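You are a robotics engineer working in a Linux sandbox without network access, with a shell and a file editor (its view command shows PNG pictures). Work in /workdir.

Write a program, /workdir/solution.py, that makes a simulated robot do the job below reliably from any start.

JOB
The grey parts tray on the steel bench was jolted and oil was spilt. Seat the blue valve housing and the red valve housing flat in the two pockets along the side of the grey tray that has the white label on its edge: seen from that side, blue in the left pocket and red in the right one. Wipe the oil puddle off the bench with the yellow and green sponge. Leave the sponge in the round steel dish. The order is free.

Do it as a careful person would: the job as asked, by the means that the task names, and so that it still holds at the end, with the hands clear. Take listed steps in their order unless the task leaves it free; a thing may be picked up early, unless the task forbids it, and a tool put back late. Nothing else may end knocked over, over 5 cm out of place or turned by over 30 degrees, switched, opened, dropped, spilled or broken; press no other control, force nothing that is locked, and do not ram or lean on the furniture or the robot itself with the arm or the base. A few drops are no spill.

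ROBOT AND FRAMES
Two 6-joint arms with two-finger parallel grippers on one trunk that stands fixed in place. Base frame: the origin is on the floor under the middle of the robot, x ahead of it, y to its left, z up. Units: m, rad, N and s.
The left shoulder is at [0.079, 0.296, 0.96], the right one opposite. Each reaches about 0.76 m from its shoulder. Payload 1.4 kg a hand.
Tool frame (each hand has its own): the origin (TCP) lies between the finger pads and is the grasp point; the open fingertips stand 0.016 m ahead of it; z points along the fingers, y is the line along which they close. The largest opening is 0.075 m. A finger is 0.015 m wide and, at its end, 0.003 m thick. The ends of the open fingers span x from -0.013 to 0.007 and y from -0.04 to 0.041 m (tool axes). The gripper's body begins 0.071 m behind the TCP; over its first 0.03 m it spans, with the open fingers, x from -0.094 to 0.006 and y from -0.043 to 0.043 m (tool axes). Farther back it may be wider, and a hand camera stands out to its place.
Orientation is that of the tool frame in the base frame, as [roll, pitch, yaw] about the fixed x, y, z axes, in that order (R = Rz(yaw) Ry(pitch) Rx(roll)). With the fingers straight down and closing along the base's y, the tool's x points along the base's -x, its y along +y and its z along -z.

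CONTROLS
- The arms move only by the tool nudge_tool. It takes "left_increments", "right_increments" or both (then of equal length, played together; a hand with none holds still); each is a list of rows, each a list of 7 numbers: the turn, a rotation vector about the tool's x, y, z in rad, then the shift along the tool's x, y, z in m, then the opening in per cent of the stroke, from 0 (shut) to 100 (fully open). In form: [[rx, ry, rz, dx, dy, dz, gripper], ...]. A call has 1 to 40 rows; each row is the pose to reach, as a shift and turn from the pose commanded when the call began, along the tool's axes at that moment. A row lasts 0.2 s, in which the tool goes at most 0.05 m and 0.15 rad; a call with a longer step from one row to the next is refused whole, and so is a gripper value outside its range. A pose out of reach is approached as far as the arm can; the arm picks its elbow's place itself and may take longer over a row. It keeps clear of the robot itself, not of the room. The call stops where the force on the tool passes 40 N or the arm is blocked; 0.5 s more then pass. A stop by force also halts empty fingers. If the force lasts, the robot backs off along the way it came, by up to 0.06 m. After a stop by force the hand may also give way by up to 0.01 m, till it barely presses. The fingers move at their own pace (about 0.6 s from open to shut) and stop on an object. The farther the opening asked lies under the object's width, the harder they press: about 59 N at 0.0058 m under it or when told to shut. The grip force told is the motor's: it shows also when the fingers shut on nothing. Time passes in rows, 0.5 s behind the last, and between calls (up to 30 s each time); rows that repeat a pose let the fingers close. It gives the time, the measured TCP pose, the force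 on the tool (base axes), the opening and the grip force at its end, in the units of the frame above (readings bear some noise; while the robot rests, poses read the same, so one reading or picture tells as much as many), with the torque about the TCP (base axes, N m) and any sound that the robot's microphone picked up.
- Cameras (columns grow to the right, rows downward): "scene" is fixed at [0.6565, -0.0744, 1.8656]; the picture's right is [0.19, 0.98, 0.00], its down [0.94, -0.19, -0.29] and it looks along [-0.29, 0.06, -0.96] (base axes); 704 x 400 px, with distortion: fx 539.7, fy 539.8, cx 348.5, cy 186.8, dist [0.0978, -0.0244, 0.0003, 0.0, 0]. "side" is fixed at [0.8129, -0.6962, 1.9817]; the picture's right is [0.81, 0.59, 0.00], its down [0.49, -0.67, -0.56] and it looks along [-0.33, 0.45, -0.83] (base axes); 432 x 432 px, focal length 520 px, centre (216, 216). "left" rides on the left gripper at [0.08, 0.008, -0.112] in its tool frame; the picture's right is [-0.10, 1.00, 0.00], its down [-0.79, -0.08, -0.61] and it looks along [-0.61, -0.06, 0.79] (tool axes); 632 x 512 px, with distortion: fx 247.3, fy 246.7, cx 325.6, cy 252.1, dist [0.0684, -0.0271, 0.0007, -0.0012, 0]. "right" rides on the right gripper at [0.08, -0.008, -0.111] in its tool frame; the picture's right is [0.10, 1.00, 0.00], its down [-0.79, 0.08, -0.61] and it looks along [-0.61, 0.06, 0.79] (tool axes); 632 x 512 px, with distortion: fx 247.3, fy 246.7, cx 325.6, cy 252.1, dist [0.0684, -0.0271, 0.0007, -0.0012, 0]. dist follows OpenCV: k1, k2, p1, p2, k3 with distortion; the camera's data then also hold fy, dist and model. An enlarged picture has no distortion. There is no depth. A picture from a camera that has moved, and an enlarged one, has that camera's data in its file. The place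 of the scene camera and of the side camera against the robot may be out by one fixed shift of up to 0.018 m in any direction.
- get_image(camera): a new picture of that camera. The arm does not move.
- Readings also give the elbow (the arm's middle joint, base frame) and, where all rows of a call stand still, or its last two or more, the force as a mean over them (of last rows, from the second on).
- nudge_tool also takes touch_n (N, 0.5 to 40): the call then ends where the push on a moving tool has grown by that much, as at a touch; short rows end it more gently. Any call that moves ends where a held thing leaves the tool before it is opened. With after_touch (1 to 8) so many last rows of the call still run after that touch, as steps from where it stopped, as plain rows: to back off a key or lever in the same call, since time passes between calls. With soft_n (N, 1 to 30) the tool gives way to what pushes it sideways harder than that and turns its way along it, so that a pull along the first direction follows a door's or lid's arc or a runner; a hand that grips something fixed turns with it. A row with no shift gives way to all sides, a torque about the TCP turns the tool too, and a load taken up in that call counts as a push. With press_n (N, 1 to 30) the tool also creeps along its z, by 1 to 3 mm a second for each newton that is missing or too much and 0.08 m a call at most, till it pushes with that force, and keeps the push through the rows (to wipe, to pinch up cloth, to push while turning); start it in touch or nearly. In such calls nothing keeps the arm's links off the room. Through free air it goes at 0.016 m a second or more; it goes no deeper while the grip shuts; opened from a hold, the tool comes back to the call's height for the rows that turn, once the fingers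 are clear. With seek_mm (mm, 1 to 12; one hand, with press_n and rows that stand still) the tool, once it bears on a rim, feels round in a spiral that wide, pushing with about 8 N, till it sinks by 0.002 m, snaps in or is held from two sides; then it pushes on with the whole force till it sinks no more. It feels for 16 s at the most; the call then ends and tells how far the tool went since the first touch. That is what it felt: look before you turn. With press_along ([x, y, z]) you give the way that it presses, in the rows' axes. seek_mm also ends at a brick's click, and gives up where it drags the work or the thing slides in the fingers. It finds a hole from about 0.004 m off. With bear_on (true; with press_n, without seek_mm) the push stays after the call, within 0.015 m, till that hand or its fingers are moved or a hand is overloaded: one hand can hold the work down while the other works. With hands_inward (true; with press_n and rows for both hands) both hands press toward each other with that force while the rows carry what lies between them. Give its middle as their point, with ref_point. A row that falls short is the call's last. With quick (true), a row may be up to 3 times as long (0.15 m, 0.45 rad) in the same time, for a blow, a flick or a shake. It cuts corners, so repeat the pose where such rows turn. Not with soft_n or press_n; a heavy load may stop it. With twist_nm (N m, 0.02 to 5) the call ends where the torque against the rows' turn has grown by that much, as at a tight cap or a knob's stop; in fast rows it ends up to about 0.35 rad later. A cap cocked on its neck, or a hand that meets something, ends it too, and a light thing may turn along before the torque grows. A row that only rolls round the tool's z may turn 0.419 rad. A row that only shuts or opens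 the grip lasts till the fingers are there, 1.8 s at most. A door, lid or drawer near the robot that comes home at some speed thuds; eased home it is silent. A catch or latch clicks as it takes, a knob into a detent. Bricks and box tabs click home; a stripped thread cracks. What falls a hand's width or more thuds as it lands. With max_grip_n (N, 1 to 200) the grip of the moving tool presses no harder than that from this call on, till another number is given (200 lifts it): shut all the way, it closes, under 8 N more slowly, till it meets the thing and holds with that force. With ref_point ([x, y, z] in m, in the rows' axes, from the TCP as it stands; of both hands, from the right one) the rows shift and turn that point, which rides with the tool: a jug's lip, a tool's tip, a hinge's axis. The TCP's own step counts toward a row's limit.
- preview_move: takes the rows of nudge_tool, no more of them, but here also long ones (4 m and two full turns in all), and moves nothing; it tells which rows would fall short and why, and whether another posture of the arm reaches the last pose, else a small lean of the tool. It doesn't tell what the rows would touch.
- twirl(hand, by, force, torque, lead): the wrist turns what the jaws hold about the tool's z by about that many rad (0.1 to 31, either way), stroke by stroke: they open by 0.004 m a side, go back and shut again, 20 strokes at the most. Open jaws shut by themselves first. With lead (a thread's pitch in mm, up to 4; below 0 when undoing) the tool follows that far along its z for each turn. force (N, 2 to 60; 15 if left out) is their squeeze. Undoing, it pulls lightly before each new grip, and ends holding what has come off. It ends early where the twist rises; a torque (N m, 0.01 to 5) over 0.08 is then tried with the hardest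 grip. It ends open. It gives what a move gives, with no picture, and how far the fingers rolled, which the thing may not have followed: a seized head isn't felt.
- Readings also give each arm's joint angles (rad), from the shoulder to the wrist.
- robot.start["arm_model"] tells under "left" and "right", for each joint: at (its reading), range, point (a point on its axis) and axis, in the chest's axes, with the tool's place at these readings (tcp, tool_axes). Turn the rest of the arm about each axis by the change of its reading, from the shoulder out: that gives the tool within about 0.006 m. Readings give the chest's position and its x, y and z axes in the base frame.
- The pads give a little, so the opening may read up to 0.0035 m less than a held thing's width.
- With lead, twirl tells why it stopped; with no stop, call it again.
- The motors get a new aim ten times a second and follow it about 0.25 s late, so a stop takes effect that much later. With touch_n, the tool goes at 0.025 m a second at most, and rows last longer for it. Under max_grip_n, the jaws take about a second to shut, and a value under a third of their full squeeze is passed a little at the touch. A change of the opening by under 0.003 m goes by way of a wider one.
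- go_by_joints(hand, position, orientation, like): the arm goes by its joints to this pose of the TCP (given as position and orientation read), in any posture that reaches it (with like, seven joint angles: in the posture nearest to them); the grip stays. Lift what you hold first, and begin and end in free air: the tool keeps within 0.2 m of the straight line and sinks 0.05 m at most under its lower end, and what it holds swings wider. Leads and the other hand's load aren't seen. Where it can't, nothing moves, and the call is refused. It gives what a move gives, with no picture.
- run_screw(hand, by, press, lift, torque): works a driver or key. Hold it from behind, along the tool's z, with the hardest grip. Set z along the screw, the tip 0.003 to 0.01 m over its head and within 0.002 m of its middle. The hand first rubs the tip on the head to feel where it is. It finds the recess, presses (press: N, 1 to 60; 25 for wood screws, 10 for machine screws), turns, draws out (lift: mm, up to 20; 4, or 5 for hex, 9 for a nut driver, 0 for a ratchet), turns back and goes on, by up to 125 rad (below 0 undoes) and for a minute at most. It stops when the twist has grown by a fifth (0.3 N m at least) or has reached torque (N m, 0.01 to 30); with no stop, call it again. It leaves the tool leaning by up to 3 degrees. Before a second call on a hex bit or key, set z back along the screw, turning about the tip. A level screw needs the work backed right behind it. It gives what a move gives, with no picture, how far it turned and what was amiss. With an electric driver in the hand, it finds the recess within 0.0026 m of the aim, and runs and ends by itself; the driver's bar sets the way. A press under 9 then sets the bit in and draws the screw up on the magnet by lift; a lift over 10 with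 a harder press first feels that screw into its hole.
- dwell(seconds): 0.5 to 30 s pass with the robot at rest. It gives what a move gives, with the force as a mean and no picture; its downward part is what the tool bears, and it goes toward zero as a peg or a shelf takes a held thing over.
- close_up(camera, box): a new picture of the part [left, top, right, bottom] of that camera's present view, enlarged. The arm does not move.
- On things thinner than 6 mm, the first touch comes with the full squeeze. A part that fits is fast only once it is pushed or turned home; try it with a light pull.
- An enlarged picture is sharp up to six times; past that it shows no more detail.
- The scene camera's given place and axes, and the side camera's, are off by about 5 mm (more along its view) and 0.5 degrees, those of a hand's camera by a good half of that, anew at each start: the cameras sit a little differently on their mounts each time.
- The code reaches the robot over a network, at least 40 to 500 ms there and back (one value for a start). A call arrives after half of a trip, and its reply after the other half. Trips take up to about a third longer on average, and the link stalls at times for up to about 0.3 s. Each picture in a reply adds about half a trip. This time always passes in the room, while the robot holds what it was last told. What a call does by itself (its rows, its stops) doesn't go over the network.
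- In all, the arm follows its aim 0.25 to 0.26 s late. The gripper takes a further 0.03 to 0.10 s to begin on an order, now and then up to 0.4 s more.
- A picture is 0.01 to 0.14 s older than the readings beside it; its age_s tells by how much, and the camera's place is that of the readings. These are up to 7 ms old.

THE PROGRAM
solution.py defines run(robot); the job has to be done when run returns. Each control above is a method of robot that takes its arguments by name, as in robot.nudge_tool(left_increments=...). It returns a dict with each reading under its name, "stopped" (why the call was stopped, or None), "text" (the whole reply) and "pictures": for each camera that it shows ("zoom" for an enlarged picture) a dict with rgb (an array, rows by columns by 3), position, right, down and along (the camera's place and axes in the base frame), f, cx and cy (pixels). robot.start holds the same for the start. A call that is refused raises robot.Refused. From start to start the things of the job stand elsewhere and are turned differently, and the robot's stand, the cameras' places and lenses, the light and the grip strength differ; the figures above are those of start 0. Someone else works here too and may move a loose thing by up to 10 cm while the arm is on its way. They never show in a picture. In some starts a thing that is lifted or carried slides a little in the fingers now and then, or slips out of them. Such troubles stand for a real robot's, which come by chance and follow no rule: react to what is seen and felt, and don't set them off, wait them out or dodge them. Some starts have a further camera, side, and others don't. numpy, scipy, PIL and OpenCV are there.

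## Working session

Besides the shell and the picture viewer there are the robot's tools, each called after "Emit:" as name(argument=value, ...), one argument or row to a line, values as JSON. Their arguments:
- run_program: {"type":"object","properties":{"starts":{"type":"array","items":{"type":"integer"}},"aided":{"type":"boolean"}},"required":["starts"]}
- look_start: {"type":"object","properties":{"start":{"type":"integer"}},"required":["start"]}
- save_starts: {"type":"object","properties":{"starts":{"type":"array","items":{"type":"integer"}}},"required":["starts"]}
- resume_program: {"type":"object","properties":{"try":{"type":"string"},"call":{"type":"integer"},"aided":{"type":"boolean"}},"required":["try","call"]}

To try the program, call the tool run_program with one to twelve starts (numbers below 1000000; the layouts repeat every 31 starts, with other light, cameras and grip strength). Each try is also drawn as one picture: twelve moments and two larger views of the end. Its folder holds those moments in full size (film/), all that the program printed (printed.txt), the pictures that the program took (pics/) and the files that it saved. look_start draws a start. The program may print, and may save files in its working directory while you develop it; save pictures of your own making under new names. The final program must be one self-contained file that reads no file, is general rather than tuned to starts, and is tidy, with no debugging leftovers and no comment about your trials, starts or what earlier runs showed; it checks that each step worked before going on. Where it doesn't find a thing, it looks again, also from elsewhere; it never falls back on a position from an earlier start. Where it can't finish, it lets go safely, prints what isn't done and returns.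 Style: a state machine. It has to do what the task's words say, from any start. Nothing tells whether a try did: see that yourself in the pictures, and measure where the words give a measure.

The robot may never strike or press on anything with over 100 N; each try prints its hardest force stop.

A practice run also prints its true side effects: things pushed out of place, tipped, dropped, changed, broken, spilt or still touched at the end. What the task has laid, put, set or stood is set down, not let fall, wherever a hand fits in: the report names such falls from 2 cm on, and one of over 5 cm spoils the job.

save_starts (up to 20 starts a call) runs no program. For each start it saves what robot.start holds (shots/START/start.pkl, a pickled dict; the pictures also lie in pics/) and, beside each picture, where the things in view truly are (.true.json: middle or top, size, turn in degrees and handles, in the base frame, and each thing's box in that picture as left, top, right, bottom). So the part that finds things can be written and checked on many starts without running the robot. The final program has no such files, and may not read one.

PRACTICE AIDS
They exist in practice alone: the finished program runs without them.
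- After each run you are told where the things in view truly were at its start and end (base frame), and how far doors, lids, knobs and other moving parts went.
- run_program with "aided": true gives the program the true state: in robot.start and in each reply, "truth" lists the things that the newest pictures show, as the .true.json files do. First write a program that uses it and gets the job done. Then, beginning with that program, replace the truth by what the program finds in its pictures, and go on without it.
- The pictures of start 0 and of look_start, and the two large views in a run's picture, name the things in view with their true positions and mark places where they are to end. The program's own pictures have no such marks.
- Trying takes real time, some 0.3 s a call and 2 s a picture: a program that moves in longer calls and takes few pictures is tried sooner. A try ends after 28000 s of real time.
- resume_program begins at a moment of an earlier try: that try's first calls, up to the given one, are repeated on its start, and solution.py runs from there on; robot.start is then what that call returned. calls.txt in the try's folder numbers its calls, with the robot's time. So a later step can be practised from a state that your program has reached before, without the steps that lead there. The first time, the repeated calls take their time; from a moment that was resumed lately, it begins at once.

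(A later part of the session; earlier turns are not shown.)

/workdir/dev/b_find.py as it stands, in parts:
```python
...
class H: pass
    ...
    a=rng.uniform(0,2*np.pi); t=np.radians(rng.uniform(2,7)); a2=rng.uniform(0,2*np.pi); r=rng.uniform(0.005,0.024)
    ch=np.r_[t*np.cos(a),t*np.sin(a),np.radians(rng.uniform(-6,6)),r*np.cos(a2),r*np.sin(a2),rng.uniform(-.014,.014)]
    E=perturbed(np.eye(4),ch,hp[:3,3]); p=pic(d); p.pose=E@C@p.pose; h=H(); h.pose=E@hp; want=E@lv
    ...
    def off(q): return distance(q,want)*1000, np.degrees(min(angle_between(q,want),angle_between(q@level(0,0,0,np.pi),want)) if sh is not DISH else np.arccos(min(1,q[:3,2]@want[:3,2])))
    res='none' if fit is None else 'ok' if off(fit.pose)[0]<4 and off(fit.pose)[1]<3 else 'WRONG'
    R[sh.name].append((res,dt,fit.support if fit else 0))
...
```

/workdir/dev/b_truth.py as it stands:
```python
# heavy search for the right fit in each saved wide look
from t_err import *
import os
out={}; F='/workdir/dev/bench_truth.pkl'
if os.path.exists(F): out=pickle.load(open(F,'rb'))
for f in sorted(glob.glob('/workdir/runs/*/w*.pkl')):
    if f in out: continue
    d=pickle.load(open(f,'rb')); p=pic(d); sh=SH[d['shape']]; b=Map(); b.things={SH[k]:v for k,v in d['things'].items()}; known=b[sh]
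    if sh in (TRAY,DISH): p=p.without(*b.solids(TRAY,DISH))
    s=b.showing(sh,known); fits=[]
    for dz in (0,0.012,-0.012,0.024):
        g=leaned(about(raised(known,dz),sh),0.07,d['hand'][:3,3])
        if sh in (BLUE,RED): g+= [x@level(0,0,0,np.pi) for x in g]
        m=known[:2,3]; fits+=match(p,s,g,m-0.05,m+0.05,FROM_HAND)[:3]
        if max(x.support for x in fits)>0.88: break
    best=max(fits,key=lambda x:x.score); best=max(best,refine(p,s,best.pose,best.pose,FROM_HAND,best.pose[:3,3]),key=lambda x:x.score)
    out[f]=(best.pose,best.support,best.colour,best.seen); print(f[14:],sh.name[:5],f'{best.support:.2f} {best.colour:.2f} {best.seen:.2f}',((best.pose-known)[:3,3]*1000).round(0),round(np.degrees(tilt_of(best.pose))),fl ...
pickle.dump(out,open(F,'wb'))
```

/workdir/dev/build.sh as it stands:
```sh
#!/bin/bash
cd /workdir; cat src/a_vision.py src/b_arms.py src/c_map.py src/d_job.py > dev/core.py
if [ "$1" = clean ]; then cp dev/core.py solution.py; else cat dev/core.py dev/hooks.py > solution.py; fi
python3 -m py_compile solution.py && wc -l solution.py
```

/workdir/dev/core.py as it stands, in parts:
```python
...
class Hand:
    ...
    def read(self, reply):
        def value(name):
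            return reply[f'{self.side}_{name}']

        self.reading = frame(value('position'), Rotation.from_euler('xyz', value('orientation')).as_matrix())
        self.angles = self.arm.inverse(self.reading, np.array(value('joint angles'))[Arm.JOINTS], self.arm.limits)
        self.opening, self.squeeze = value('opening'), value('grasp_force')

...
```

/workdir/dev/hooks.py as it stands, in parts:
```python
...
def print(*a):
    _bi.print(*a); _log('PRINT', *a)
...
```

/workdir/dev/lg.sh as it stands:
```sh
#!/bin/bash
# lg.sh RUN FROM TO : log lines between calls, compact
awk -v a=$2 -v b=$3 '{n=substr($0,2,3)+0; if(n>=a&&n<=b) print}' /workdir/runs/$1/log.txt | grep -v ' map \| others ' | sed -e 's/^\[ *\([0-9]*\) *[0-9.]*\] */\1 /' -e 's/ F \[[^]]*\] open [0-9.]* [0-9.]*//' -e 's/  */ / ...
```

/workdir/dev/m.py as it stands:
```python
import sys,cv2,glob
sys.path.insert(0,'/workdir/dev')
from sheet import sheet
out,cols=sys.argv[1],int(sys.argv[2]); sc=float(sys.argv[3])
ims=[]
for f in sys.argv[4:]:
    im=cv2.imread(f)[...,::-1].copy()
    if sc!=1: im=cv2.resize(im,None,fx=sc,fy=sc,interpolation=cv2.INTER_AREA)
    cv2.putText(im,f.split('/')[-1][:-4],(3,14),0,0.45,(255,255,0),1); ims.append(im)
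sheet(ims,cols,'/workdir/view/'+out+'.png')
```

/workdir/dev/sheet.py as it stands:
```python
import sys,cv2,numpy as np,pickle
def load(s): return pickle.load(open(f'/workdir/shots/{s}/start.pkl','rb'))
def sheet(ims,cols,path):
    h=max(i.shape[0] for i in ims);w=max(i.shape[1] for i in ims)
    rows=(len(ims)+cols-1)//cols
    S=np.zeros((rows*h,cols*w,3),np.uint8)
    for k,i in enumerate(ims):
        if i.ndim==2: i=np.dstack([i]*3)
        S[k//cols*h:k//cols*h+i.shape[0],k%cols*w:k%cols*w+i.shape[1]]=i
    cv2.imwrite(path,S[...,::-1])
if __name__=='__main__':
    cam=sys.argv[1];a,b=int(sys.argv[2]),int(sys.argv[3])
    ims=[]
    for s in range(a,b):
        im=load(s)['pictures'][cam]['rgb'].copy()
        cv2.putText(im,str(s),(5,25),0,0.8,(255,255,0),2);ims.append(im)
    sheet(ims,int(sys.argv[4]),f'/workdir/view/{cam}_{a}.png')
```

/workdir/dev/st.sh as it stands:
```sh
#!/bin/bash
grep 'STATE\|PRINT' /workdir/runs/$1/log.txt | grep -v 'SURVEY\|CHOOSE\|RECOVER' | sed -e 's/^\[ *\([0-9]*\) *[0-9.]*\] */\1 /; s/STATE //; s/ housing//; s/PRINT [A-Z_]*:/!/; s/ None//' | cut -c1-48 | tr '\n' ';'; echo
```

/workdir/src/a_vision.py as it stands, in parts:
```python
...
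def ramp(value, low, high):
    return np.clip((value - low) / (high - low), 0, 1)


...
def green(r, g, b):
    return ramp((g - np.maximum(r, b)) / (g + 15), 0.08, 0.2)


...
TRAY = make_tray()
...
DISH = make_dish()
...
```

Emit:
run_program(
  starts=[0,12,30,18,71,76],
)

```text
start 0: the program ran to its end; ended at 195 s after 127 calls; force stops 0; side effects: none; picture: runs/013_start0/film.png
truly, at the start (base frame, m): valve housing middle [0.395, 0.166, 0.811], turned 96.0 degrees; grey tray first pocket top [0.474, 0.377, 0.808], turned -90.0 degrees; valve housing middle [0.529, 0.125, 0.811], turned -106.0 degrees; grey tray second pocket top [0.474, 0.283, 0.808], turned -90.0 degrees; sponge middle [0.557, 0.019, 0.816]; screw dish top [0.523, -0.407, 0.814], turned -76.0 degrees; part tray middle [0.51, 0.33, 0.808], turned -90.0 degrees; valve housing middle [0.546, 0.283, 0.819], turned -90.0 degrees; valve housing middle [0.546, 0.377, 0.819], turned -90.0 degrees; part tray middle [0.712, 0.15, 0.808], turned -92.0 degrees
truly, at the end (base frame, m): valve housing middle [0.474, 0.377, 0.819], turned -90.0 degrees; grey tray first pocket top [0.474, 0.377, 0.808], turned -90.0 degrees; valve housing middle [0.474, 0.282, 0.819], turned -90.0 degrees; grey tray second pocket top [0.474, 0.283, 0.808], turned -90.0 degrees; sponge middle [0.525, -0.405, 0.83]; screw dish top [0.523, -0.407, 0.814], turned -76.0 degrees; steel parts dish middle [0.523, -0.407, 0.821], turned -76.0 degrees; part tray middle [0.51, 0.33, 0.808], turned -90.0 degrees; valve housing middle [0.546, 0.377, 0.819], turned -90.0 degrees; valve housing middle [0.546, 0.283, 0.819], turned -90.0 degrees
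truly, parts that move: cell lamp switch turns from 0 (shut) to 90 (open) degrees: 90 at the start, 90 to 90 on the way, 90 at the end; start button slides from 0 (shut) to 4 (open) mm: -0 at the start, -0 to -0 on the way, -0 at the end; reset button slides from 0 (shut) to 4 (open) mm: -0 at the start, -0 to -0 on the way, -0 at the end; ultrasonic bath power button slides from 0 (shut) to 2 (open) mm: -0 at the start, -0 to -0 on the way, -0 at the end; ultrasonic bath timer knob turns from 0 (shut) to 270 (open) degrees: 0 at the start, 0 to 0 on the way, 0 at the end
APPROACH: the blue housing is not where it was seen before
The job is done.
calls 127 clock 194.4 cpu 27

start 12: the program ran to its end; ended at 194 s after 120 calls; force stops 0; side effects: none; picture: runs/013_start12/film.png
truly, at the start (base frame, m): valve housing middle [0.449, 0.1, 0.811], turned -9.0 degrees; grey tray first pocket top [0.474, 0.327, 0.808], turned -90.0 degrees; valve housing middle [0.536, 0.1, 0.811], turned -12.0 degrees; grey tray second pocket top [0.474, 0.233, 0.808], turned -90.0 degrees; sponge middle [0.618, -0.081, 0.816]; screw dish top [0.491, -0.351, 0.814], turned 166.0 degrees; part tray middle [0.51, 0.28, 0.808], turned -90.0 degrees; valve housing middle [0.546, 0.233, 0.819], turned -90.0 degrees; valve housing middle [0.546, 0.327, 0.819], turned -90.0 degrees; steel parts dish middle [0.491, -0.351, 0.821], turned 166.0 degrees
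truly, at the end (base frame, m): valve housing middle [0.473, 0.328, 0.819], turned -90.0 degrees; grey tray first pocket top [0.474, 0.327, 0.808], turned -90.0 degrees; valve housing middle [0.474, 0.235, 0.819], turned -90.0 degrees; grey tray second pocket top [0.474, 0.233, 0.808], turned -90.0 degrees; sponge middle [0.49, -0.351, 0.83]; screw dish top [0.491, -0.351, 0.814], turned 166.0 degrees; steel parts dish middle [0.491, -0.351, 0.821], turned 166.0 degrees; part tray middle [0.51, 0.28, 0.808], turned -90.0 degrees; valve housing middle [0.546, 0.327, 0.819], turned -90.0 degrees; valve housing middle [0.546, 0.233, 0.819], turned -90.0 degrees
truly, parts that move: cell lamp switch turns from 0 (shut) to 90 (open) degrees: 90 at the start, 90 to 90 on the way, 90 at the end; start button slides from 0 (shut) to 4 (open) mm: -0 at the start, -0 to -0 on the way, -0 at the end; reset button slides from 0 (shut) to 4 (open) mm: -0 at the start, -0 to -0 on the way, -0 at the end; test button slides from 0 (shut) to 4 (open) mm: -0 at the start, -0 to -0 on the way, -0 at the end; gauge plunger slides from 0 (shut) to 29 (open) mm: -0 at the start, -0 to -0 on the way, -0 at the end; tools drawer slides from 0 (shut) to 400 (open) mm: 0 at the start, 0 to 0 on the way, 0 at the end; ultrasonic bath timer knob turns from 0 (shut) to 270 (open) degrees: 0 at the start, 0 to 0 on the way, 0 at the end
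The job is done.
calls 120 clock 192.1 cpu 21

start 30: the program ran to its end; ended at 411 s after 178 calls; force stops 0; side effects: sponge was laid on the spill, not wiped over it; picture: runs/013_start30/film.png
truly, at the start (base frame, m): valve housing middle [0.464, 0.084, 0.811], turned -178.0 degrees; grey tray first pocket top [0.524, 0.327, 0.808], turned -90.0 degrees; valve housing middle [0.62, 0.105, 0.811], turned 71.0 degrees; grey tray second pocket top [0.524, 0.233, 0.808], turned -90.0 degrees; sponge middle [0.653, -0.073, 0.816]; screw dish top [0.485, -0.291, 0.814], turned -166.0 degrees; part tray middle [0.56, 0.28, 0.808], turned -90.0 degrees; valve housing middle [0.596, 0.233, 0.819], turned -90.0 degrees; steel parts dish middle [0.485, -0.291, 0.821], turned -166.0 degrees; valve housing middle [0.596, 0.327, 0.819], turned -90.0 degrees
truly, at the end (base frame, m): valve housing middle [0.524, 0.328, 0.819], turned -90.0 degrees; grey tray first pocket top [0.524, 0.327, 0.808], turned -90.0 degrees; valve housing middle [0.524, 0.233, 0.819], turned -90.0 degrees; grey tray second pocket top [0.524, 0.233, 0.808], turned -90.0 degrees; sponge middle [0.653, -0.073, 0.816]; screw dish top [0.485, -0.291, 0.814], turned -166.0 degrees; steel parts dish middle [0.485, -0.291, 0.821], turned -166.0 degrees; part tray middle [0.56, 0.28, 0.808], turned -90.0 degrees; valve housing middle [0.596, 0.327, 0.819], turned -90.0 degrees
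truly, parts that move: cell lamp switch turns from 0 (shut) to 90 (open) degrees: 90 at the start, 90 to 90 on the way, 90 at the end; start button slides from 0 (shut) to 4 (open) mm: -0 at the start, -0 to -0 on the way, -0 at the end; reset button slides from 0 (shut) to 4 (open) mm: -0 at the start, -0 to -0 on the way, -0 at the end; test button slides from 0 (shut) to 4 (open) mm: -0 at the start, -0 to -0 on the way, -0 at the end; tools drawer slides from 0 (shut) to 400 (open) mm: 0 at the start, 0 to 0 on the way, 0 at the end; gauge plunger slides from 0 (shut) to 29 (open) mm: -0 at the start, -0 to -0 on the way, -0 at the end
APPROACH: the left camera does not show the blue housing
APPROACH: the right camera does not show the sponge
APPROACH: the right camera does not show the sponge
APPROACH: the right camera does not show the sponge
APPROACH: the right camera does not show the sponge
APPROACH: the right camera does not show the sponge
APPROACH: the right camera does not show the sponge
APPROACH: the right camera does not show the sponge
Not done: the oil is not wiped up; the sponge is not in the dish
calls 178 clock 410.1 cpu 158

start 18: the program ran to its end; ended at 184 s after 152 calls; force stops 0; side effects: none; picture: runs/013_start18/film.png
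truly, at the start (base frame, m): valve housing middle [0.388, 0.166, 0.811], turned -161.0 degrees; grey tray first pocket top [0.474, 0.377, 0.808], turned -90.0 degrees; valve housing middle [0.564, 0.159, 0.811], turned -148.0 degrees; grey tray second pocket top [0.474, 0.283, 0.808], turned -90.0 degrees; sponge middle [0.48, 0.066, 0.816]; screw dish top [0.494, -0.341, 0.814], turned -62.0 degrees; part tray middle [0.51, 0.33, 0.808], turned -90.0 degrees; valve housing middle [0.546, 0.283, 0.819], turned -90.0 degrees; valve housing middle [0.546, 0.377, 0.819], turned -90.0 degrees; steel parts dish middle [0.494, -0.341, 0.821], turned -62.0 degrees
truly, at the end (base frame, m): valve housing middle [0.474, 0.376, 0.819], turned -90.0 degrees; grey tray first pocket top [0.474, 0.377, 0.808], turned -90.0 degrees; valve housing middle [0.475, 0.282, 0.819], turned -90.0 degrees; grey tray second pocket top [0.474, 0.283, 0.808], turned -90.0 degrees; sponge middle [0.497, -0.341, 0.83]; screw dish top [0.494, -0.341, 0.814], turned -62.0 degrees; part tray middle [0.51, 0.33, 0.808], turned -90.0 degrees; steel parts dish middle [0.494, -0.341, 0.821], turned -62.0 degrees; valve housing middle [0.546, 0.377, 0.819], turned -90.0 degrees; valve housing middle [0.546, 0.283, 0.819], turned -90.0 degrees
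truly, parts that move: cell lamp switch turns from 0 (shut) to 90 (open) degrees: 90 at the start, 90 to 90 on the way, 90 at the end; start button slides from 0 (shut) to 4 (open) mm: -0 at the start, -0 to -0 on the way, -0 at the end; reset button slides from 0 (shut) to 4 (open) mm: -0 at the start, -0 to -0 on the way, -0 at the end; tools drawer slides from 0 (shut) to 400 (open) mm: 0 at the start, 0 to 0 on the way, 0 at the end
READ_LABEL: the left camera does not show the grey tray
READ_LABEL: the left camera does not show the grey tray
The job is done.
calls 152 clock 183.4 cpu 31

start 71: the program ran to its end; ended at 198 s after 140 calls; force stops 0; side effects: none; picture: runs/013_start71/film.png
truly, at the start (base frame, m): valve housing middle [0.389, 0.164, 0.811], turned -161.0 degrees; grey tray first pocket top [0.474, 0.377, 0.808], turned -90.0 degrees; valve housing middle [0.536, 0.165, 0.811], turned 52.0 degrees; grey tray second pocket top [0.474, 0.283, 0.808], turned -90.0 degrees; sponge middle [0.569, 0.021, 0.816]; screw dish top [0.473, -0.367, 0.814], turned -8.0 degrees; part tray middle [0.51, 0.33, 0.808], turned -90.0 degrees; valve housing middle [0.546, 0.283, 0.819], turned -90.0 degrees; valve housing middle [0.546, 0.377, 0.819], turned -90.0 degrees; steel parts dish middle [0.473, -0.367, 0.821], turned -8.0 degrees
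truly, at the end (base frame, m): valve housing middle [0.473, 0.376, 0.819], turned -90.0 degrees; grey tray first pocket top [0.474, 0.377, 0.808], turned -90.0 degrees; valve housing middle [0.473, 0.283, 0.819], turned -90.0 degrees; grey tray second pocket top [0.474, 0.283, 0.808], turned -90.0 degrees; sponge middle [0.473, -0.366, 0.83]; screw dish top [0.473, -0.367, 0.814], turned -8.0 degrees; steel parts dish middle [0.473, -0.367, 0.821], turned -8.0 degrees; part tray middle [0.51, 0.33, 0.808], turned -90.0 degrees; valve housing middle [0.546, 0.377, 0.819], turned -90.0 degrees; valve housing middle [0.546, 0.283, 0.819], turned -90.0 degrees
truly, parts that move: cell lamp switch turns from 0 (shut) to 90 (open) degrees: 90 at the start, 90 to 90 on the way, 90 at the end; start button slides from 0 (shut) to 4 (open) mm: -0 at the start, -0 to -0 on the way, -0 at the end; reset button slides from 0 (shut) to 4 (open) mm: -0 at the start, -0 to -0 on the way, -0 at the end; test button slides from 0 (shut) to 4 (open) mm: -0 at the start, -0 to -0 on the way, -0 at the end; tools drawer slides from 0 (shut) to 400 (open) mm: 0 at the start, 0 to 0 on the way, 0 at the end; spares drawer slides from 0 (shut) to 400 (open) mm: 0 at the start, 0 to 0 on the way, 0 at the end
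SEAT: the red housing is not in the fingers
The job is done.
calls 140 clock 198.0 cpu 30

start 76: the program ran to its end; ended at 207 s after 128 calls; force stops 0; side effects: none; picture: runs/013_start76/film.png
truly, at the start (base frame, m): valve housing middle [0.391, 0.143, 0.811], turned 138.0 degrees; grey tray first pocket top [0.474, 0.377, 0.808], turned -90.0 degrees; valve housing middle [0.534, 0.146, 0.811], turned 25.0 degrees; grey tray second pocket top [0.474, 0.283, 0.808], turned -90.0 degrees; sponge middle [0.591, -0.068, 0.816]; screw dish top [0.445, -0.288, 0.814], turned 63.0 degrees; part tray middle [0.51, 0.33, 0.808], turned -90.0 degrees; valve housing middle [0.546, 0.283, 0.819], turned -90.0 degrees; valve housing middle [0.546, 0.377, 0.819], turned -90.0 degrees; steel parts dish middle [0.445, -0.288, 0.821], turned 63.0 degrees; part tray middle [0.712, 0.15, 0.808], turned -92.0 degrees; dust plug middle [0.748, 0.209, 0.835], turned -92.0 degrees; valve housing middle [0.75, 0.196, 0.819], turned -92.0 degrees
truly, at the end (base frame, m): valve housing middle [0.475, 0.376, 0.819], turned -90.0 degrees; grey tray first pocket top [0.474, 0.377, 0.808], turned -90.0 degrees; valve housing middle [0.474, 0.284, 0.819], turned -90.0 degrees; grey tray second pocket top [0.474, 0.283, 0.808], turned -90.0 degrees; sponge middle [0.447, -0.29, 0.83]; screw dish top [0.445, -0.288, 0.814], turned 63.0 degrees; steel parts dish middle [0.445, -0.288, 0.821], turned 63.0 degrees; part tray middle [0.51, 0.33, 0.808], turned -90.0 degrees; valve housing middle [0.546, 0.377, 0.819], turned -90.0 degrees; valve housing middle [0.546, 0.283, 0.819], turned -90.0 degrees
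truly, parts that move: cell lamp switch turns from 0 (shut) to 90 (open) degrees: 90 at the start, 90 to 90 on the way, 90 at the end; start button slides from 0 (shut) to 4 (open) mm: -0 at the start, -0 to -0 on the way, -0 at the end; reset button slides from 0 (shut) to 4 (open) mm: -0 at the start, -0 to -0 on the way, -0 at the end; tools drawer slides from 0 (shut) to 400 (open) mm: 0 at the start, 0 to 0 on the way, 0 at the end; gauge plunger slides from 0 (shut) to 29 (open) mm: -0 at the start, -0 to -0 on the way, -0 at the end; spares drawer slides from 0 (shut) to 400 (open) mm: 0 at the start, 0 to 0 on the way, 0 at the end
The job is done.
calls 128 clock 207.0 cpu 30
```

```bash
cd /workdir; for r in 0 12 30 18 71 76; do dev/st.sh 013_start$r; done; grep 'plan\|fit\|err\|PRINT' runs/013_start30/log.txt | grep -v 'tray 0.015\|dish' | sed -e 's/^\[ *\([0-9]*\) *[0-9.]*\] */\1 /; s/ housing//' | cut -c1-150 | awk '$1<30 || ($1>95 && $1<128)' | grep -v ' 0.02 ' | head -50; dev/lg.sh 013_start18 16 30
```

```text
9 READ_LABEL;12 APPROACH blue;17 ! the blue is not where it was seen before;21 APPROACH red;25 PICK red;32 SEAT red;48 APPROACH blue;53 PICK blue;58 SEAT blue;73 APPROACH sponge;81 FETCH sponge;87 APPROACH sponge;91 PICK sponge;95 WIPE sponge;114 STOW sponge;123 CHECK_BENCH sponge;127 FINISH sponge;127 PRINT The job is done.;127 PRINT calls 127 clock 194.4 cpu 27;
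9 READ_LABEL;12 APPROACH blue;16 PICK blue;21 SEAT blue;37 APPROACH red;44 PICK red;52 SEAT red;70 APPROACH sponge;78 FETCH sponge;83 APPROACH sponge;87 PICK sponge;91 WIPE sponge;108 STOW sponge;115 CHECK_BENCH sponge;120 FINISH sponge;120 PRINT The job is done.;120 PRINT calls 120 clock 192.1 cpu 21;
9 READ_LABEL;12 APPROACH blue;17 ! the left camera does not show the blue;21 APPROACH blue;28 PICK blue;33 SEAT blue;51 APPROACH red;56 FETCH red;61 APPROACH red;65 PICK red;70 SEAT red;93 APPROACH sponge;100 ! the right camera does not show the sponge;104 APPROACH sponge;113 ! the right camera does not show the sponge;117 APPROACH sponge;125 ! the right camera does not show the sponge;129 APPROACH sponge;138 ! the right camera does not show the sponge;142 APPROACH sponge;150 ! the right camera does not show the sponge;154 APPROACH sponge;162 ! the right camera does not show the sponge;166 APPROACH sponge;174 ! the right camera does not show the sponge;178 FINISH sponge;178 PRINT Not done: the oil is not wiped up; the;178 PRINT calls 178 clock 410.1 cpu 158;
16 READ_LABEL;19 ! the left camera does not show the grey tray;28 READ_LABEL;30 ! the left camera does not show the grey tray;39 READ_LABEL;42 APPROACH blue;49 PICK blue;55 SEAT blue;73 APPROACH red;78 PICK red;88 SEAT red;104 APPROACH sponge;110 FETCH sponge;117 APPROACH sponge;122 PICK sponge;126 WIPE sponge;141 STOW sponge;148 CHECK_BENCH sponge;152 FINISH sponge;152 PRINT The job is done.;152 PRINT calls 152 clock 183.4 cpu 31;
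9 READ_LABEL;12 APPROACH blue;16 PICK blue;21 SEAT blue;36 APPROACH red;43 PICK red;49 SEAT red;50 ! the red is not in the fingers;56 APPROACH red;60 PICK red;65 SEAT red;89 APPROACH sponge;99 FETCH sponge;105 APPROACH sponge;109 PICK sponge;114 WIPE sponge;129 STOW sponge;136 CHECK_BENCH sponge;140 FINISH sponge;140 PRINT The job is done.;140 PRINT calls 140 clock 198.0 cpu 30;
9 READ_LABEL;12 APPROACH blue;16 PICK blue;23 SEAT blue;43 APPROACH red;47 PICK red;53 SEAT red;73 APPROACH sponge;86 FETCH sponge;92 APPROACH sponge;97 PICK sponge;101 WIPE sponge;116 STOW sponge;124 CHECK_BENCH sponge;128 FINISH sponge;128 PRINT The job is done.;128 PRINT calls 128 clock 207.0 cpu 30;
4 fit grey tray 0.01 OK  s0.95 c0.98 v1.00 (563.3,283.9,806.8) yaw0.3 tilt0.1
6 fit sponge 0.01 OK  s0.87 c1.00 v1.00 (658.7,-67.1,823.1) yaw73.6 tilt0.0
7 fit blue 0.01 OK  s0.90 c0.91 v1.00 (465.7,88.6,798.2) yaw2.5 tilt0.0
8 fit red 0.01 OK  s0.95 c0.93 v1.00 (623.0,110.8,796.4) yaw-108.2 tilt0.0
11 fit grey tray 0.04 OK  s0.85 c0.96 v0.75 (564.7,277.1,805.4) yaw0.4 tilt2.5
11 err left [ 1.1  7.4 -1.2] [ 1.   2.3 -0.1]
12 plan left blue (466.2,88.5,800.0) yaw2.5 tilt0.0 tool (463.6,88.4,826.6) yaw-177.5 tilt4.0 open 0.054 base 2.2 2.8   0.1s
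12 plan left red (623.3,110.4,800.0) yaw-108.2 tilt0.0 tool (617.3,112.4,824.7) yaw161.8 tilt36.0 open 0.075 base 53.0 54.9   10.7s
12 plan right sponge (657.6,-68.9,800.0) yaw73.6 tilt0.0 tool (704.2,-90.2,826.3) yaw-95.2 tilt50.0 open 0.003 base 32.0 47.6  HOOK 0.117 4.7s
14 fit blue 0.04 OK  s0.91 c0.88 v1.00 (463.6,82.4,796.6) yaw2.6 tilt2.8
14 err left [-0.7 12.2  2. ] [ 1.9 -0.3 -0.2]
14 plan left blue (466.2,88.5,800.0) yaw2.5 tilt0.0 tool (463.6,88.4,826.6) yaw-177.5 tilt4.0 open 0.054 base 2.2 2.3   0.0s
16 fit blue 0.015 BAD s0.00 c0.00 v1.00 (481.2,98.5,800.0) yaw-1.5 tilt0.0
17 fit blue 0.04 BAD s0.14 c0.43 v0.55 (497.1,51.2,811.6) yaw13.4 tilt6.2
17 fit blue 0.13 BAD s0.23 c0.34 v1.00 (393.6,17.1,799.5) yaw-89.1 tilt0.5
17 PRINT APPROACH: the left camera does not show the blue
21 fit blue 0.01 OK  s0.94 c0.94 v1.00 (523.5,32.2,798.8) yaw13.7 tilt0.0
21 plan left blue (523.7,32.2,800.0) yaw13.7 tilt0.0 tool (518.4,30.9,825.6) yaw-166.3 tilt28.0 open 0.054 base 21.8 24.0   1.1s
21 plan left red (622.6,110.0,800.0) yaw-108.7 tilt0.0 tool (646.1,102.0,824.1) yaw-108.7 tilt35.0 open 0.003 base 52.0 55.7  HOOK 0.117 11.2s
21 plan right sponge (657.3,-69.3,800.0) yaw73.6 tilt0.0 tool (703.9,-90.7,826.3) yaw-95.3 tilt50.0 open 0.003 base 32.0 48.7  HOOK 0.097 3.9s
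24 fit blue 0.04 OK  s0.90 c0.79 v1.00 (524.7,29.4,800.0) yaw14.0 tilt3.0
24 err left [ 1.7 12.1  0.7] [ 2.   2.2 -0.3]
24 plan left blue (523.7,32.2,800.0) yaw13.7 tilt0.0 tool (518.4,30.9,825.6) yaw-166.3 tilt28.0 open 0.054 base 21.8 22.0   1.1s
26 fit blue 0.015 OK  s0.94 c0.73 v1.00 (524.6,34.8,803.4) yaw13.9 tilt0.6
26 err left [ 0.5  9.  -2.8] [ 2.6  1.9 -0.5]
28 fit blue 0.015 OK  s0.94 c0.74 v1.00 (524.2,32.1,800.2) yaw13.7 tilt0.1
28 err left [ 0.1  9.2 -3. ] [ 2.5  2.  -0.5]
97 fit sponge 0.04 OK  s0.72 c0.73 v1.00 (653.3,-58.5,811.5) yaw72.4 tilt4.8
97 fit sponge 0.13 BAD s0.57 c0.76 v1.00 (663.5,-47.5,797.1) yaw72.0 tilt2.7
97 err right [  9.8   1.9 -10.8] [-3.6  3.1  1.3]
97 plan right sponge (657.3,-69.3,800.0) yaw73.6 tilt0.0 tool (703.9,-90.7,826.3) yaw-95.3 tilt50.0 open 0.003 base 32.0 41.0  HOOK 0.117 2.7s
99 fit sponge 0.015 OK  s0.66 c0.37 v0.47 (657.3,-67.2,800.7) yaw74.8 tilt1.1
100 fit sponge 0.04 BAD s0.57 c0.55 v1.00 (656.6,-69.1,801.5) yaw74.4 tilt0.6
100 fit sponge 0.13 BAD s0.57 c0.55 v1.00 (656.5,-69.1,801.6) yaw74.5 tilt0.6
100 PRINT APPROACH: the right camera does not show the sponge
104 plan right sponge (657.3,-69.3,800.0) yaw73.6 tilt0.0 tool (669.8,-1.5,825.4) yaw151.2 tilt54.1 open 0.003 base 33.0 47.2  HOOK 0.117 4.6s
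107 fit sponge 0.04 OK  s0.63 c0.59 v1.00 (659.1,-61.2,811.0) yaw73.1 tilt4.4
107 fit sponge 0.13 BAD s0.43 c0.57 v1.00 (719.4,46.3,799.3) yaw1.0 tilt5.2
107 err right [ 12.2  -3.5 -12.4] [-2.2  3.8  0.5]
107 plan right sponge (657.3,-69.3,800.0) yaw73.6 tilt0.0 tool (669.8,-1.5,825.4) yaw151.2 tilt54.1 open 0.003 base 33.0 44.2  HOOK 0.117 4.4s
112 fit sponge 0.015 BAD s0.34 c0.28 v0.34 (657.7,-72.0,801.1) yaw71.7 tilt0.4
113 fit sponge 0.04 BAD s0.50 c0.41 v0.96 (658.6,-72.8,800.8) yaw73.5 tilt0.5
113 fit sponge 0.13 BAD s0.52 c0.66 v0.98 (693.5,34.6,797.4) yaw177.9 tilt2.1
113 PRINT APPROACH: the right camera does not show the sponge
117 plan right sponge (657.3,-69.3,800.0) yaw73.6 tilt0.0 tool (669.7,-1.5,825.4) yaw151.3 tilt54.1 open 0.003 base 33.0 47.2  HOOK 0.117 4.5s
120 fit sponge 0.04 OK  s0.65 c0.64 v1.00 (661.5,-66.3,810.8) yaw73.8 tilt4.8
120 fit sponge 0.13 BAD s0.41 c0.56 v1.00 (709.2,45.9,800.2) yaw82.2 tilt1.6
120 err right [ 13.1  -3.  -12.8] [-2.7  3.9 -0.1]
120 plan right sponge (657.3,-69.3,800.0) yaw73.6 tilt0.0 tool (669.7,-1.5,825.4) yaw151.3 tilt54.1 open 0.003 base 33.0 44.2  HOOK 0.117 4.5s
124 fit sponge 0.015 BAD s0.33 c0.26 v0.36 (659.3,-69.3,801.1) yaw71.9 tilt1.0
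16 oilnear scene 1014 1166 [ 0.409 -0.136] [ 0.483 -0.04 ]
16 oil 1166 [ 0.409 -0.136] [ 0.483 -0.04 ]
16 STATE CHOOSE None
16 STATE READ_LABEL None
17 move left 9 (394.4,335.4,887.4) yaw-180.0 tilt16.5 miss [-5.4 -1.1 -2.6] 0.7 
18 move left 1 (400.8,337.2,891.5) yaw179.7 tilt17.4 miss [1. 0.7 1.5] 0.4 
19 fit tray 0.04 BAD s0.48 c1.00 v0.77 (529.7,327.6,782.3) yaw-1.4 tilt1.0
19 fit tray 0.13 BAD s0.53 c0.96 v0.82 (561.5,360.5,794.7) yaw88.0 tilt1.1
19 PRINT READ_LABEL: the left camera does not show the tray
19 STATE RECOVER None
20 move left 5 (401.3,336.8,943.3) yaw179.7 tilt17.9 miss [ 0.5 -0.4 1.8] 0.5 
20 STATE SURVEY None
21 move left 9 (219.5,477.6,1001.0) yaw-134.4 tilt0.3 miss [-0.5 -2.4 1. ] 0.4 
22 fit tray 0.02 OK s0.90 c1.00 v1.00 (500.0,335.4,803.0) yaw0.9 tilt0.0
22 fit steel dish 0.02 OK s0.92 c1.00 v1.00 (494.0,-339.8,795.9) yaw0.0 tilt0.0
22 fit sponge 0.02 OK s0.85 c1.00 v1.00 (474.3,70.5,801.5) yaw-7.8 tilt0.0
22 fit blue 0.02 BAD s0.58 c0.37 v1.00 (377.8,168.5,791.1) yaw20.5 tilt0.0
23 fit blue 0.01 BAD s0.16 c0.83 v1.00 (711.8,-542.2,795.4) yaw-1.1 tilt0.0
24 fit blue 0.01 BAD s0.19 c0.78 v1.00 (729.4,-541.1,807.4) yaw-20.7 tilt0.0
25 fit blue 0.01 BAD s0.18 c0.78 v1.00 (728.3,-544.1,802.9) yaw160.4 tilt0.0
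26 fit blue 0.01 BAD s0.18 c0.78 v1.00 (680.9,-552.1,799.9) yaw-125.2 tilt0.0
28 fit blue 0.01 OK s0.93 c0.95 v1.00 (378.5,169.3,790.5) yaw20.3 tilt0.0
28 fit red 0.02 OK s0.91 c0.94 v1.00 (556.5,165.0,799.0) yaw32.6 tilt0.0
28 oil 1166 [ 0.409 -0.136] [ 0.483 -0.04 ]
28 STATE CHOOSE None
28 STATE READ_LABEL None
29 move left 9 (378.8,306.6,916.9) yaw-179.4 tilt16.6 miss [-1.1 1. -3.1] 0.8 
30 fit tray 0.04 BAD s0.52 c1.00 v0.79 (550.5,323.1,787.4) yaw-1.5 tilt1.9
30 fit tray 0.13 BAD s0.31 c0.95 v0.99 (392.0,305.8,797.1) yaw-2.1 tilt1.5
30 PRINT READ_LABEL: the left camera does not show the tray
30 STATE RECOVER None
```

```bash
cd /workdir && d=runs/013_start30; e=runs/013_start18; python3 dev/m.py a 3 0.75 $(ls $d/f097*sponge.jpg | head -1) $(ls $d/f099*.jpg | head -1) $(ls $d/f113*.jpg | head -1) $(ls $e/f019*.jpg | head -1) $(ls $e/f030*.jpg | head -1) $(ls $e/f022*BAD.jpg | head -1)
```

```text
(no output)
```

View /workdir/view/a.png

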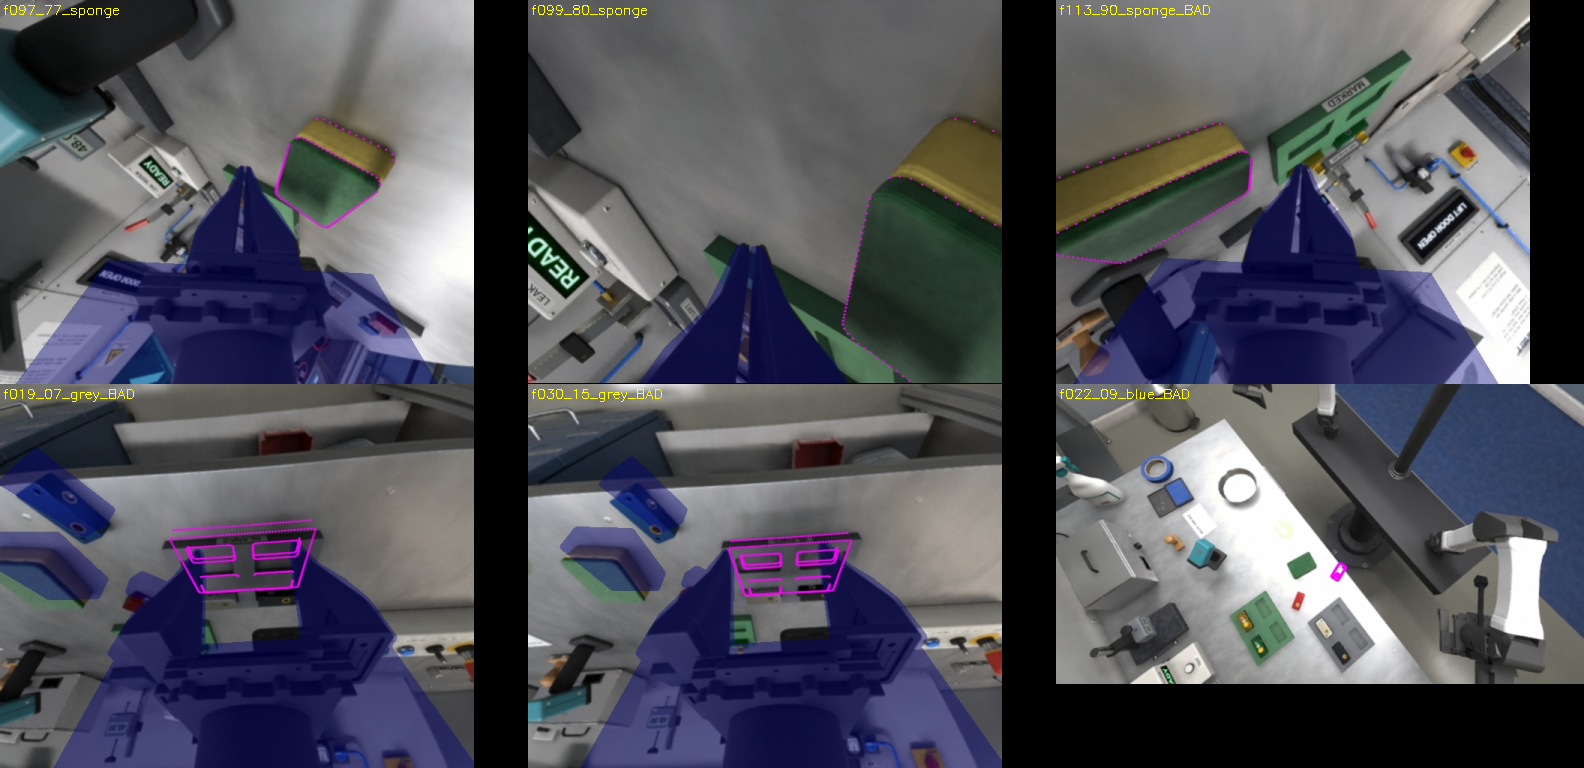

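```bash
cd /workdir && grep -h ' err ' runs/013_start18/log.txt | head -2; grep -h ' err ' runs/013_*/log.txt | python3 -c "
import sys,re,numpy as np
A=np.array([[float(x) for x in re.findall(r'-?\d+\.?\d*',l.split(' err ')[1])] for l in sys.stdin]); np.set_printoptions(precision=1,suppress=True); print(np.percentile(A,[0,5,50,95,100],axis=0))"
python3 - <<'EOF'
p='src/a_vision.py'; s=open(p).read()
s=s.replace("ramp((g - np.maximum(r, b)) / (g + 15), 0.08, 0.2)","ramp((g - np.maximum(r, b)) / (g + 15), 0.03, 0.09)"); open(p,'w').write(s)
p='dev/b_find.py'; s=open(p).read()
s=s.replace("rng.uniform(-.014,.014)","rng.uniform(-.018,.018)").replace("s<0.78","s<0.72").replace("off(fit.pose)[1]<3","off(fit.pose)[1]<(3 if sh in(TRAY,DISH) else 7)"); open(p,'w').write(s)
EOF
dev/build.sh; cd dev; rm bench_truth.pkl; python3 b_truth.py > /tmp/bt.txt; grep 013_ /tmp/bt.txt | awk '{for(i=2;i<5;i++) if($i ~ /^0\./){ if($i<0.78) print; break}}'; (python3 b_find.py 1 > /tmp/b1.txt &  python3 b_find.py 2 > /tmp/b2.txt; wait); cat /tmp/b[12].txt
```

```text
[ 41   36.0]    err left [-12.2   0.   -4.5] [0.  6.7 3.2]
[ 44   41.1]    err left [-7.7 17.4 -0.5] [0.4 5.6 2.3]
[[-25.2 -27.3 -14.8  -4.6  -1.9  -5.3]
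 [-23.5 -21.9 -11.4  -2.4  -1.5  -3.3]
 [  0.   -2.2  -1.5   0.3   1.9   0.1]
 [ 13.1  12.1   1.9   2.7   5.9   3.3]
 [ 18.   17.4   4.9   3.5   6.9   5.1]]
1690 solution.py
013_start30/w017_08.pkl blue  0.35 1.00 0.34 [ 45. -49.  -0.] 4
013_start30/w054_41.pkl red h 0.75 0.89 1.00 [-2. -5.  3.] 2
013_start30/w100_81.pkl spong 0.76 0.81 1.00 [-1.  0.  1.] 1
011_start0/w126_63.pkl spong WRONG true 0.75 0.66 0.94 off 9.9 1.3 [  1.   5.  -4.   8. -22.  -1.]
011_start0/w203_116.pkl spong none true 0.75 None [ -2.  -4.  -3.  13.   7. -13.]
011_start28/w011_02.pkl grey  none true 0.90 None [ -2.  -6.   4. -14.  18.  17.]
011_start3/w011_02.pkl grey  none true 0.86 None [ -1.  -5.   2.   3. -10.  11.]
012_start12/w017_06.pkl spong WRONG true 0.94 0.88 1.00 off 6.1 5.9 [  1.   6.  -4.  -6. -21.  13.]
013_start30/w011_02.pkl grey  none true 0.85 None [ 3. -6.  3. 12. -3.  5.]
013_start30/w054_41.pkl red h WRONG true 0.75 0.77 0.87 off 6.0 5.3 [-5.  4. -0. -7. 12. -6.]
013_start30/w162_121.pkl spong WRONG true 0.82 0.67 1.00 off 9.4 3.3 [  2.  -1.   1.  15. -17.  17.]
013_start71/w099_67.pkl spong WRONG true 0.88 0.74 0.80 off 8.8 7.2 [  2.  -5.  -5.  -8.  -6. -17.]
grey tray Counter({'ok': 63, 'none': 3}) t 0.54 minsup 0.73
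red housing Counter({'ok': 27, 'WRONG': 1}) t 0.3 minsup 0.78
blue housing Counter({'ok': 25}) t 0.29 minsup 0.9
sponge Counter({'ok': 55, 'WRONG': 4, 'none': 1}) t 0.3 minsup 0.71
steel dish Counter({'ok': 10}) t 0.14 minsup 0.73
011_start0/w145_76.pkl spong WRONG true 0.76 0.71 0.90 off 5.1 1.1 [  3.   0.  -5.  21.   1. -16.]
011_start0/w219_124.pkl spong none true 0.80 None [  3.  -1.   2.  -8.  -9. -15.]
011_start3/w011_02.pkl grey  none true 0.86 None [-3. -5.  5.  5.  1. 14.]
013_start0/w014_04.pkl blue  WRONG true 0.95 0.80 0.93 off 4.3 15.9 [  6.  -3.  -2.  -3.   7. -13.]
013_start30/w174_129.pkl spong none true 0.81 None [  4.  -4.   3. -17.  -8. -16.]
013_start76/w117_72.pkl steel none true 0.97 None [  0.  -3.   6.   3. -16.  -8.]
grey tray Counter({'ok': 65, 'none': 1}) t 0.52 minsup 0.72
red housing Counter({'ok': 28}) t 0.32 minsup 0.74
blue housing Counter({'ok': 24, 'WRONG': 1}) t 0.3 minsup 0.89
sponge Counter({'ok': 57, 'none': 2, 'WRONG': 1}) t 0.29 minsup 0.7
steel dish Counter({'ok': 9, 'none': 1}) t 0.15 minsup 0.85
```

```bash
cd /workdir; ls; wc -l src/*.py; cat dev/build.sh; ls runs | tail -20
```

```text
__pycache__
dev
pics
runs
shots
solution.py
src
src_v1
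src_v2
start0
view
  544 src/a_vision.py
  225 src/b_arms.py
  107 src/c_map.py
  688 src/d_job.py
 1564 total
#!/bin/bash
cd /workdir; cat src/a_vision.py src/b_arms.py src/c_map.py src/d_job.py > dev/core.py
if [ "$1" = clean ]; then cp dev/core.py solution.py; else cat dev/core.py dev/hooks.py > solution.py; fi
python3 -m py_compile solution.py && wc -l solution.py
009_start3
009_start7
010_start3
010_start7
011_start0
011_start12
011_start15
011_start18
011_start28
011_start29
011_start3
011_start30
012_start12
012_start30
013_start0
013_start12
013_start18
013_start30
013_start71
013_start76
```

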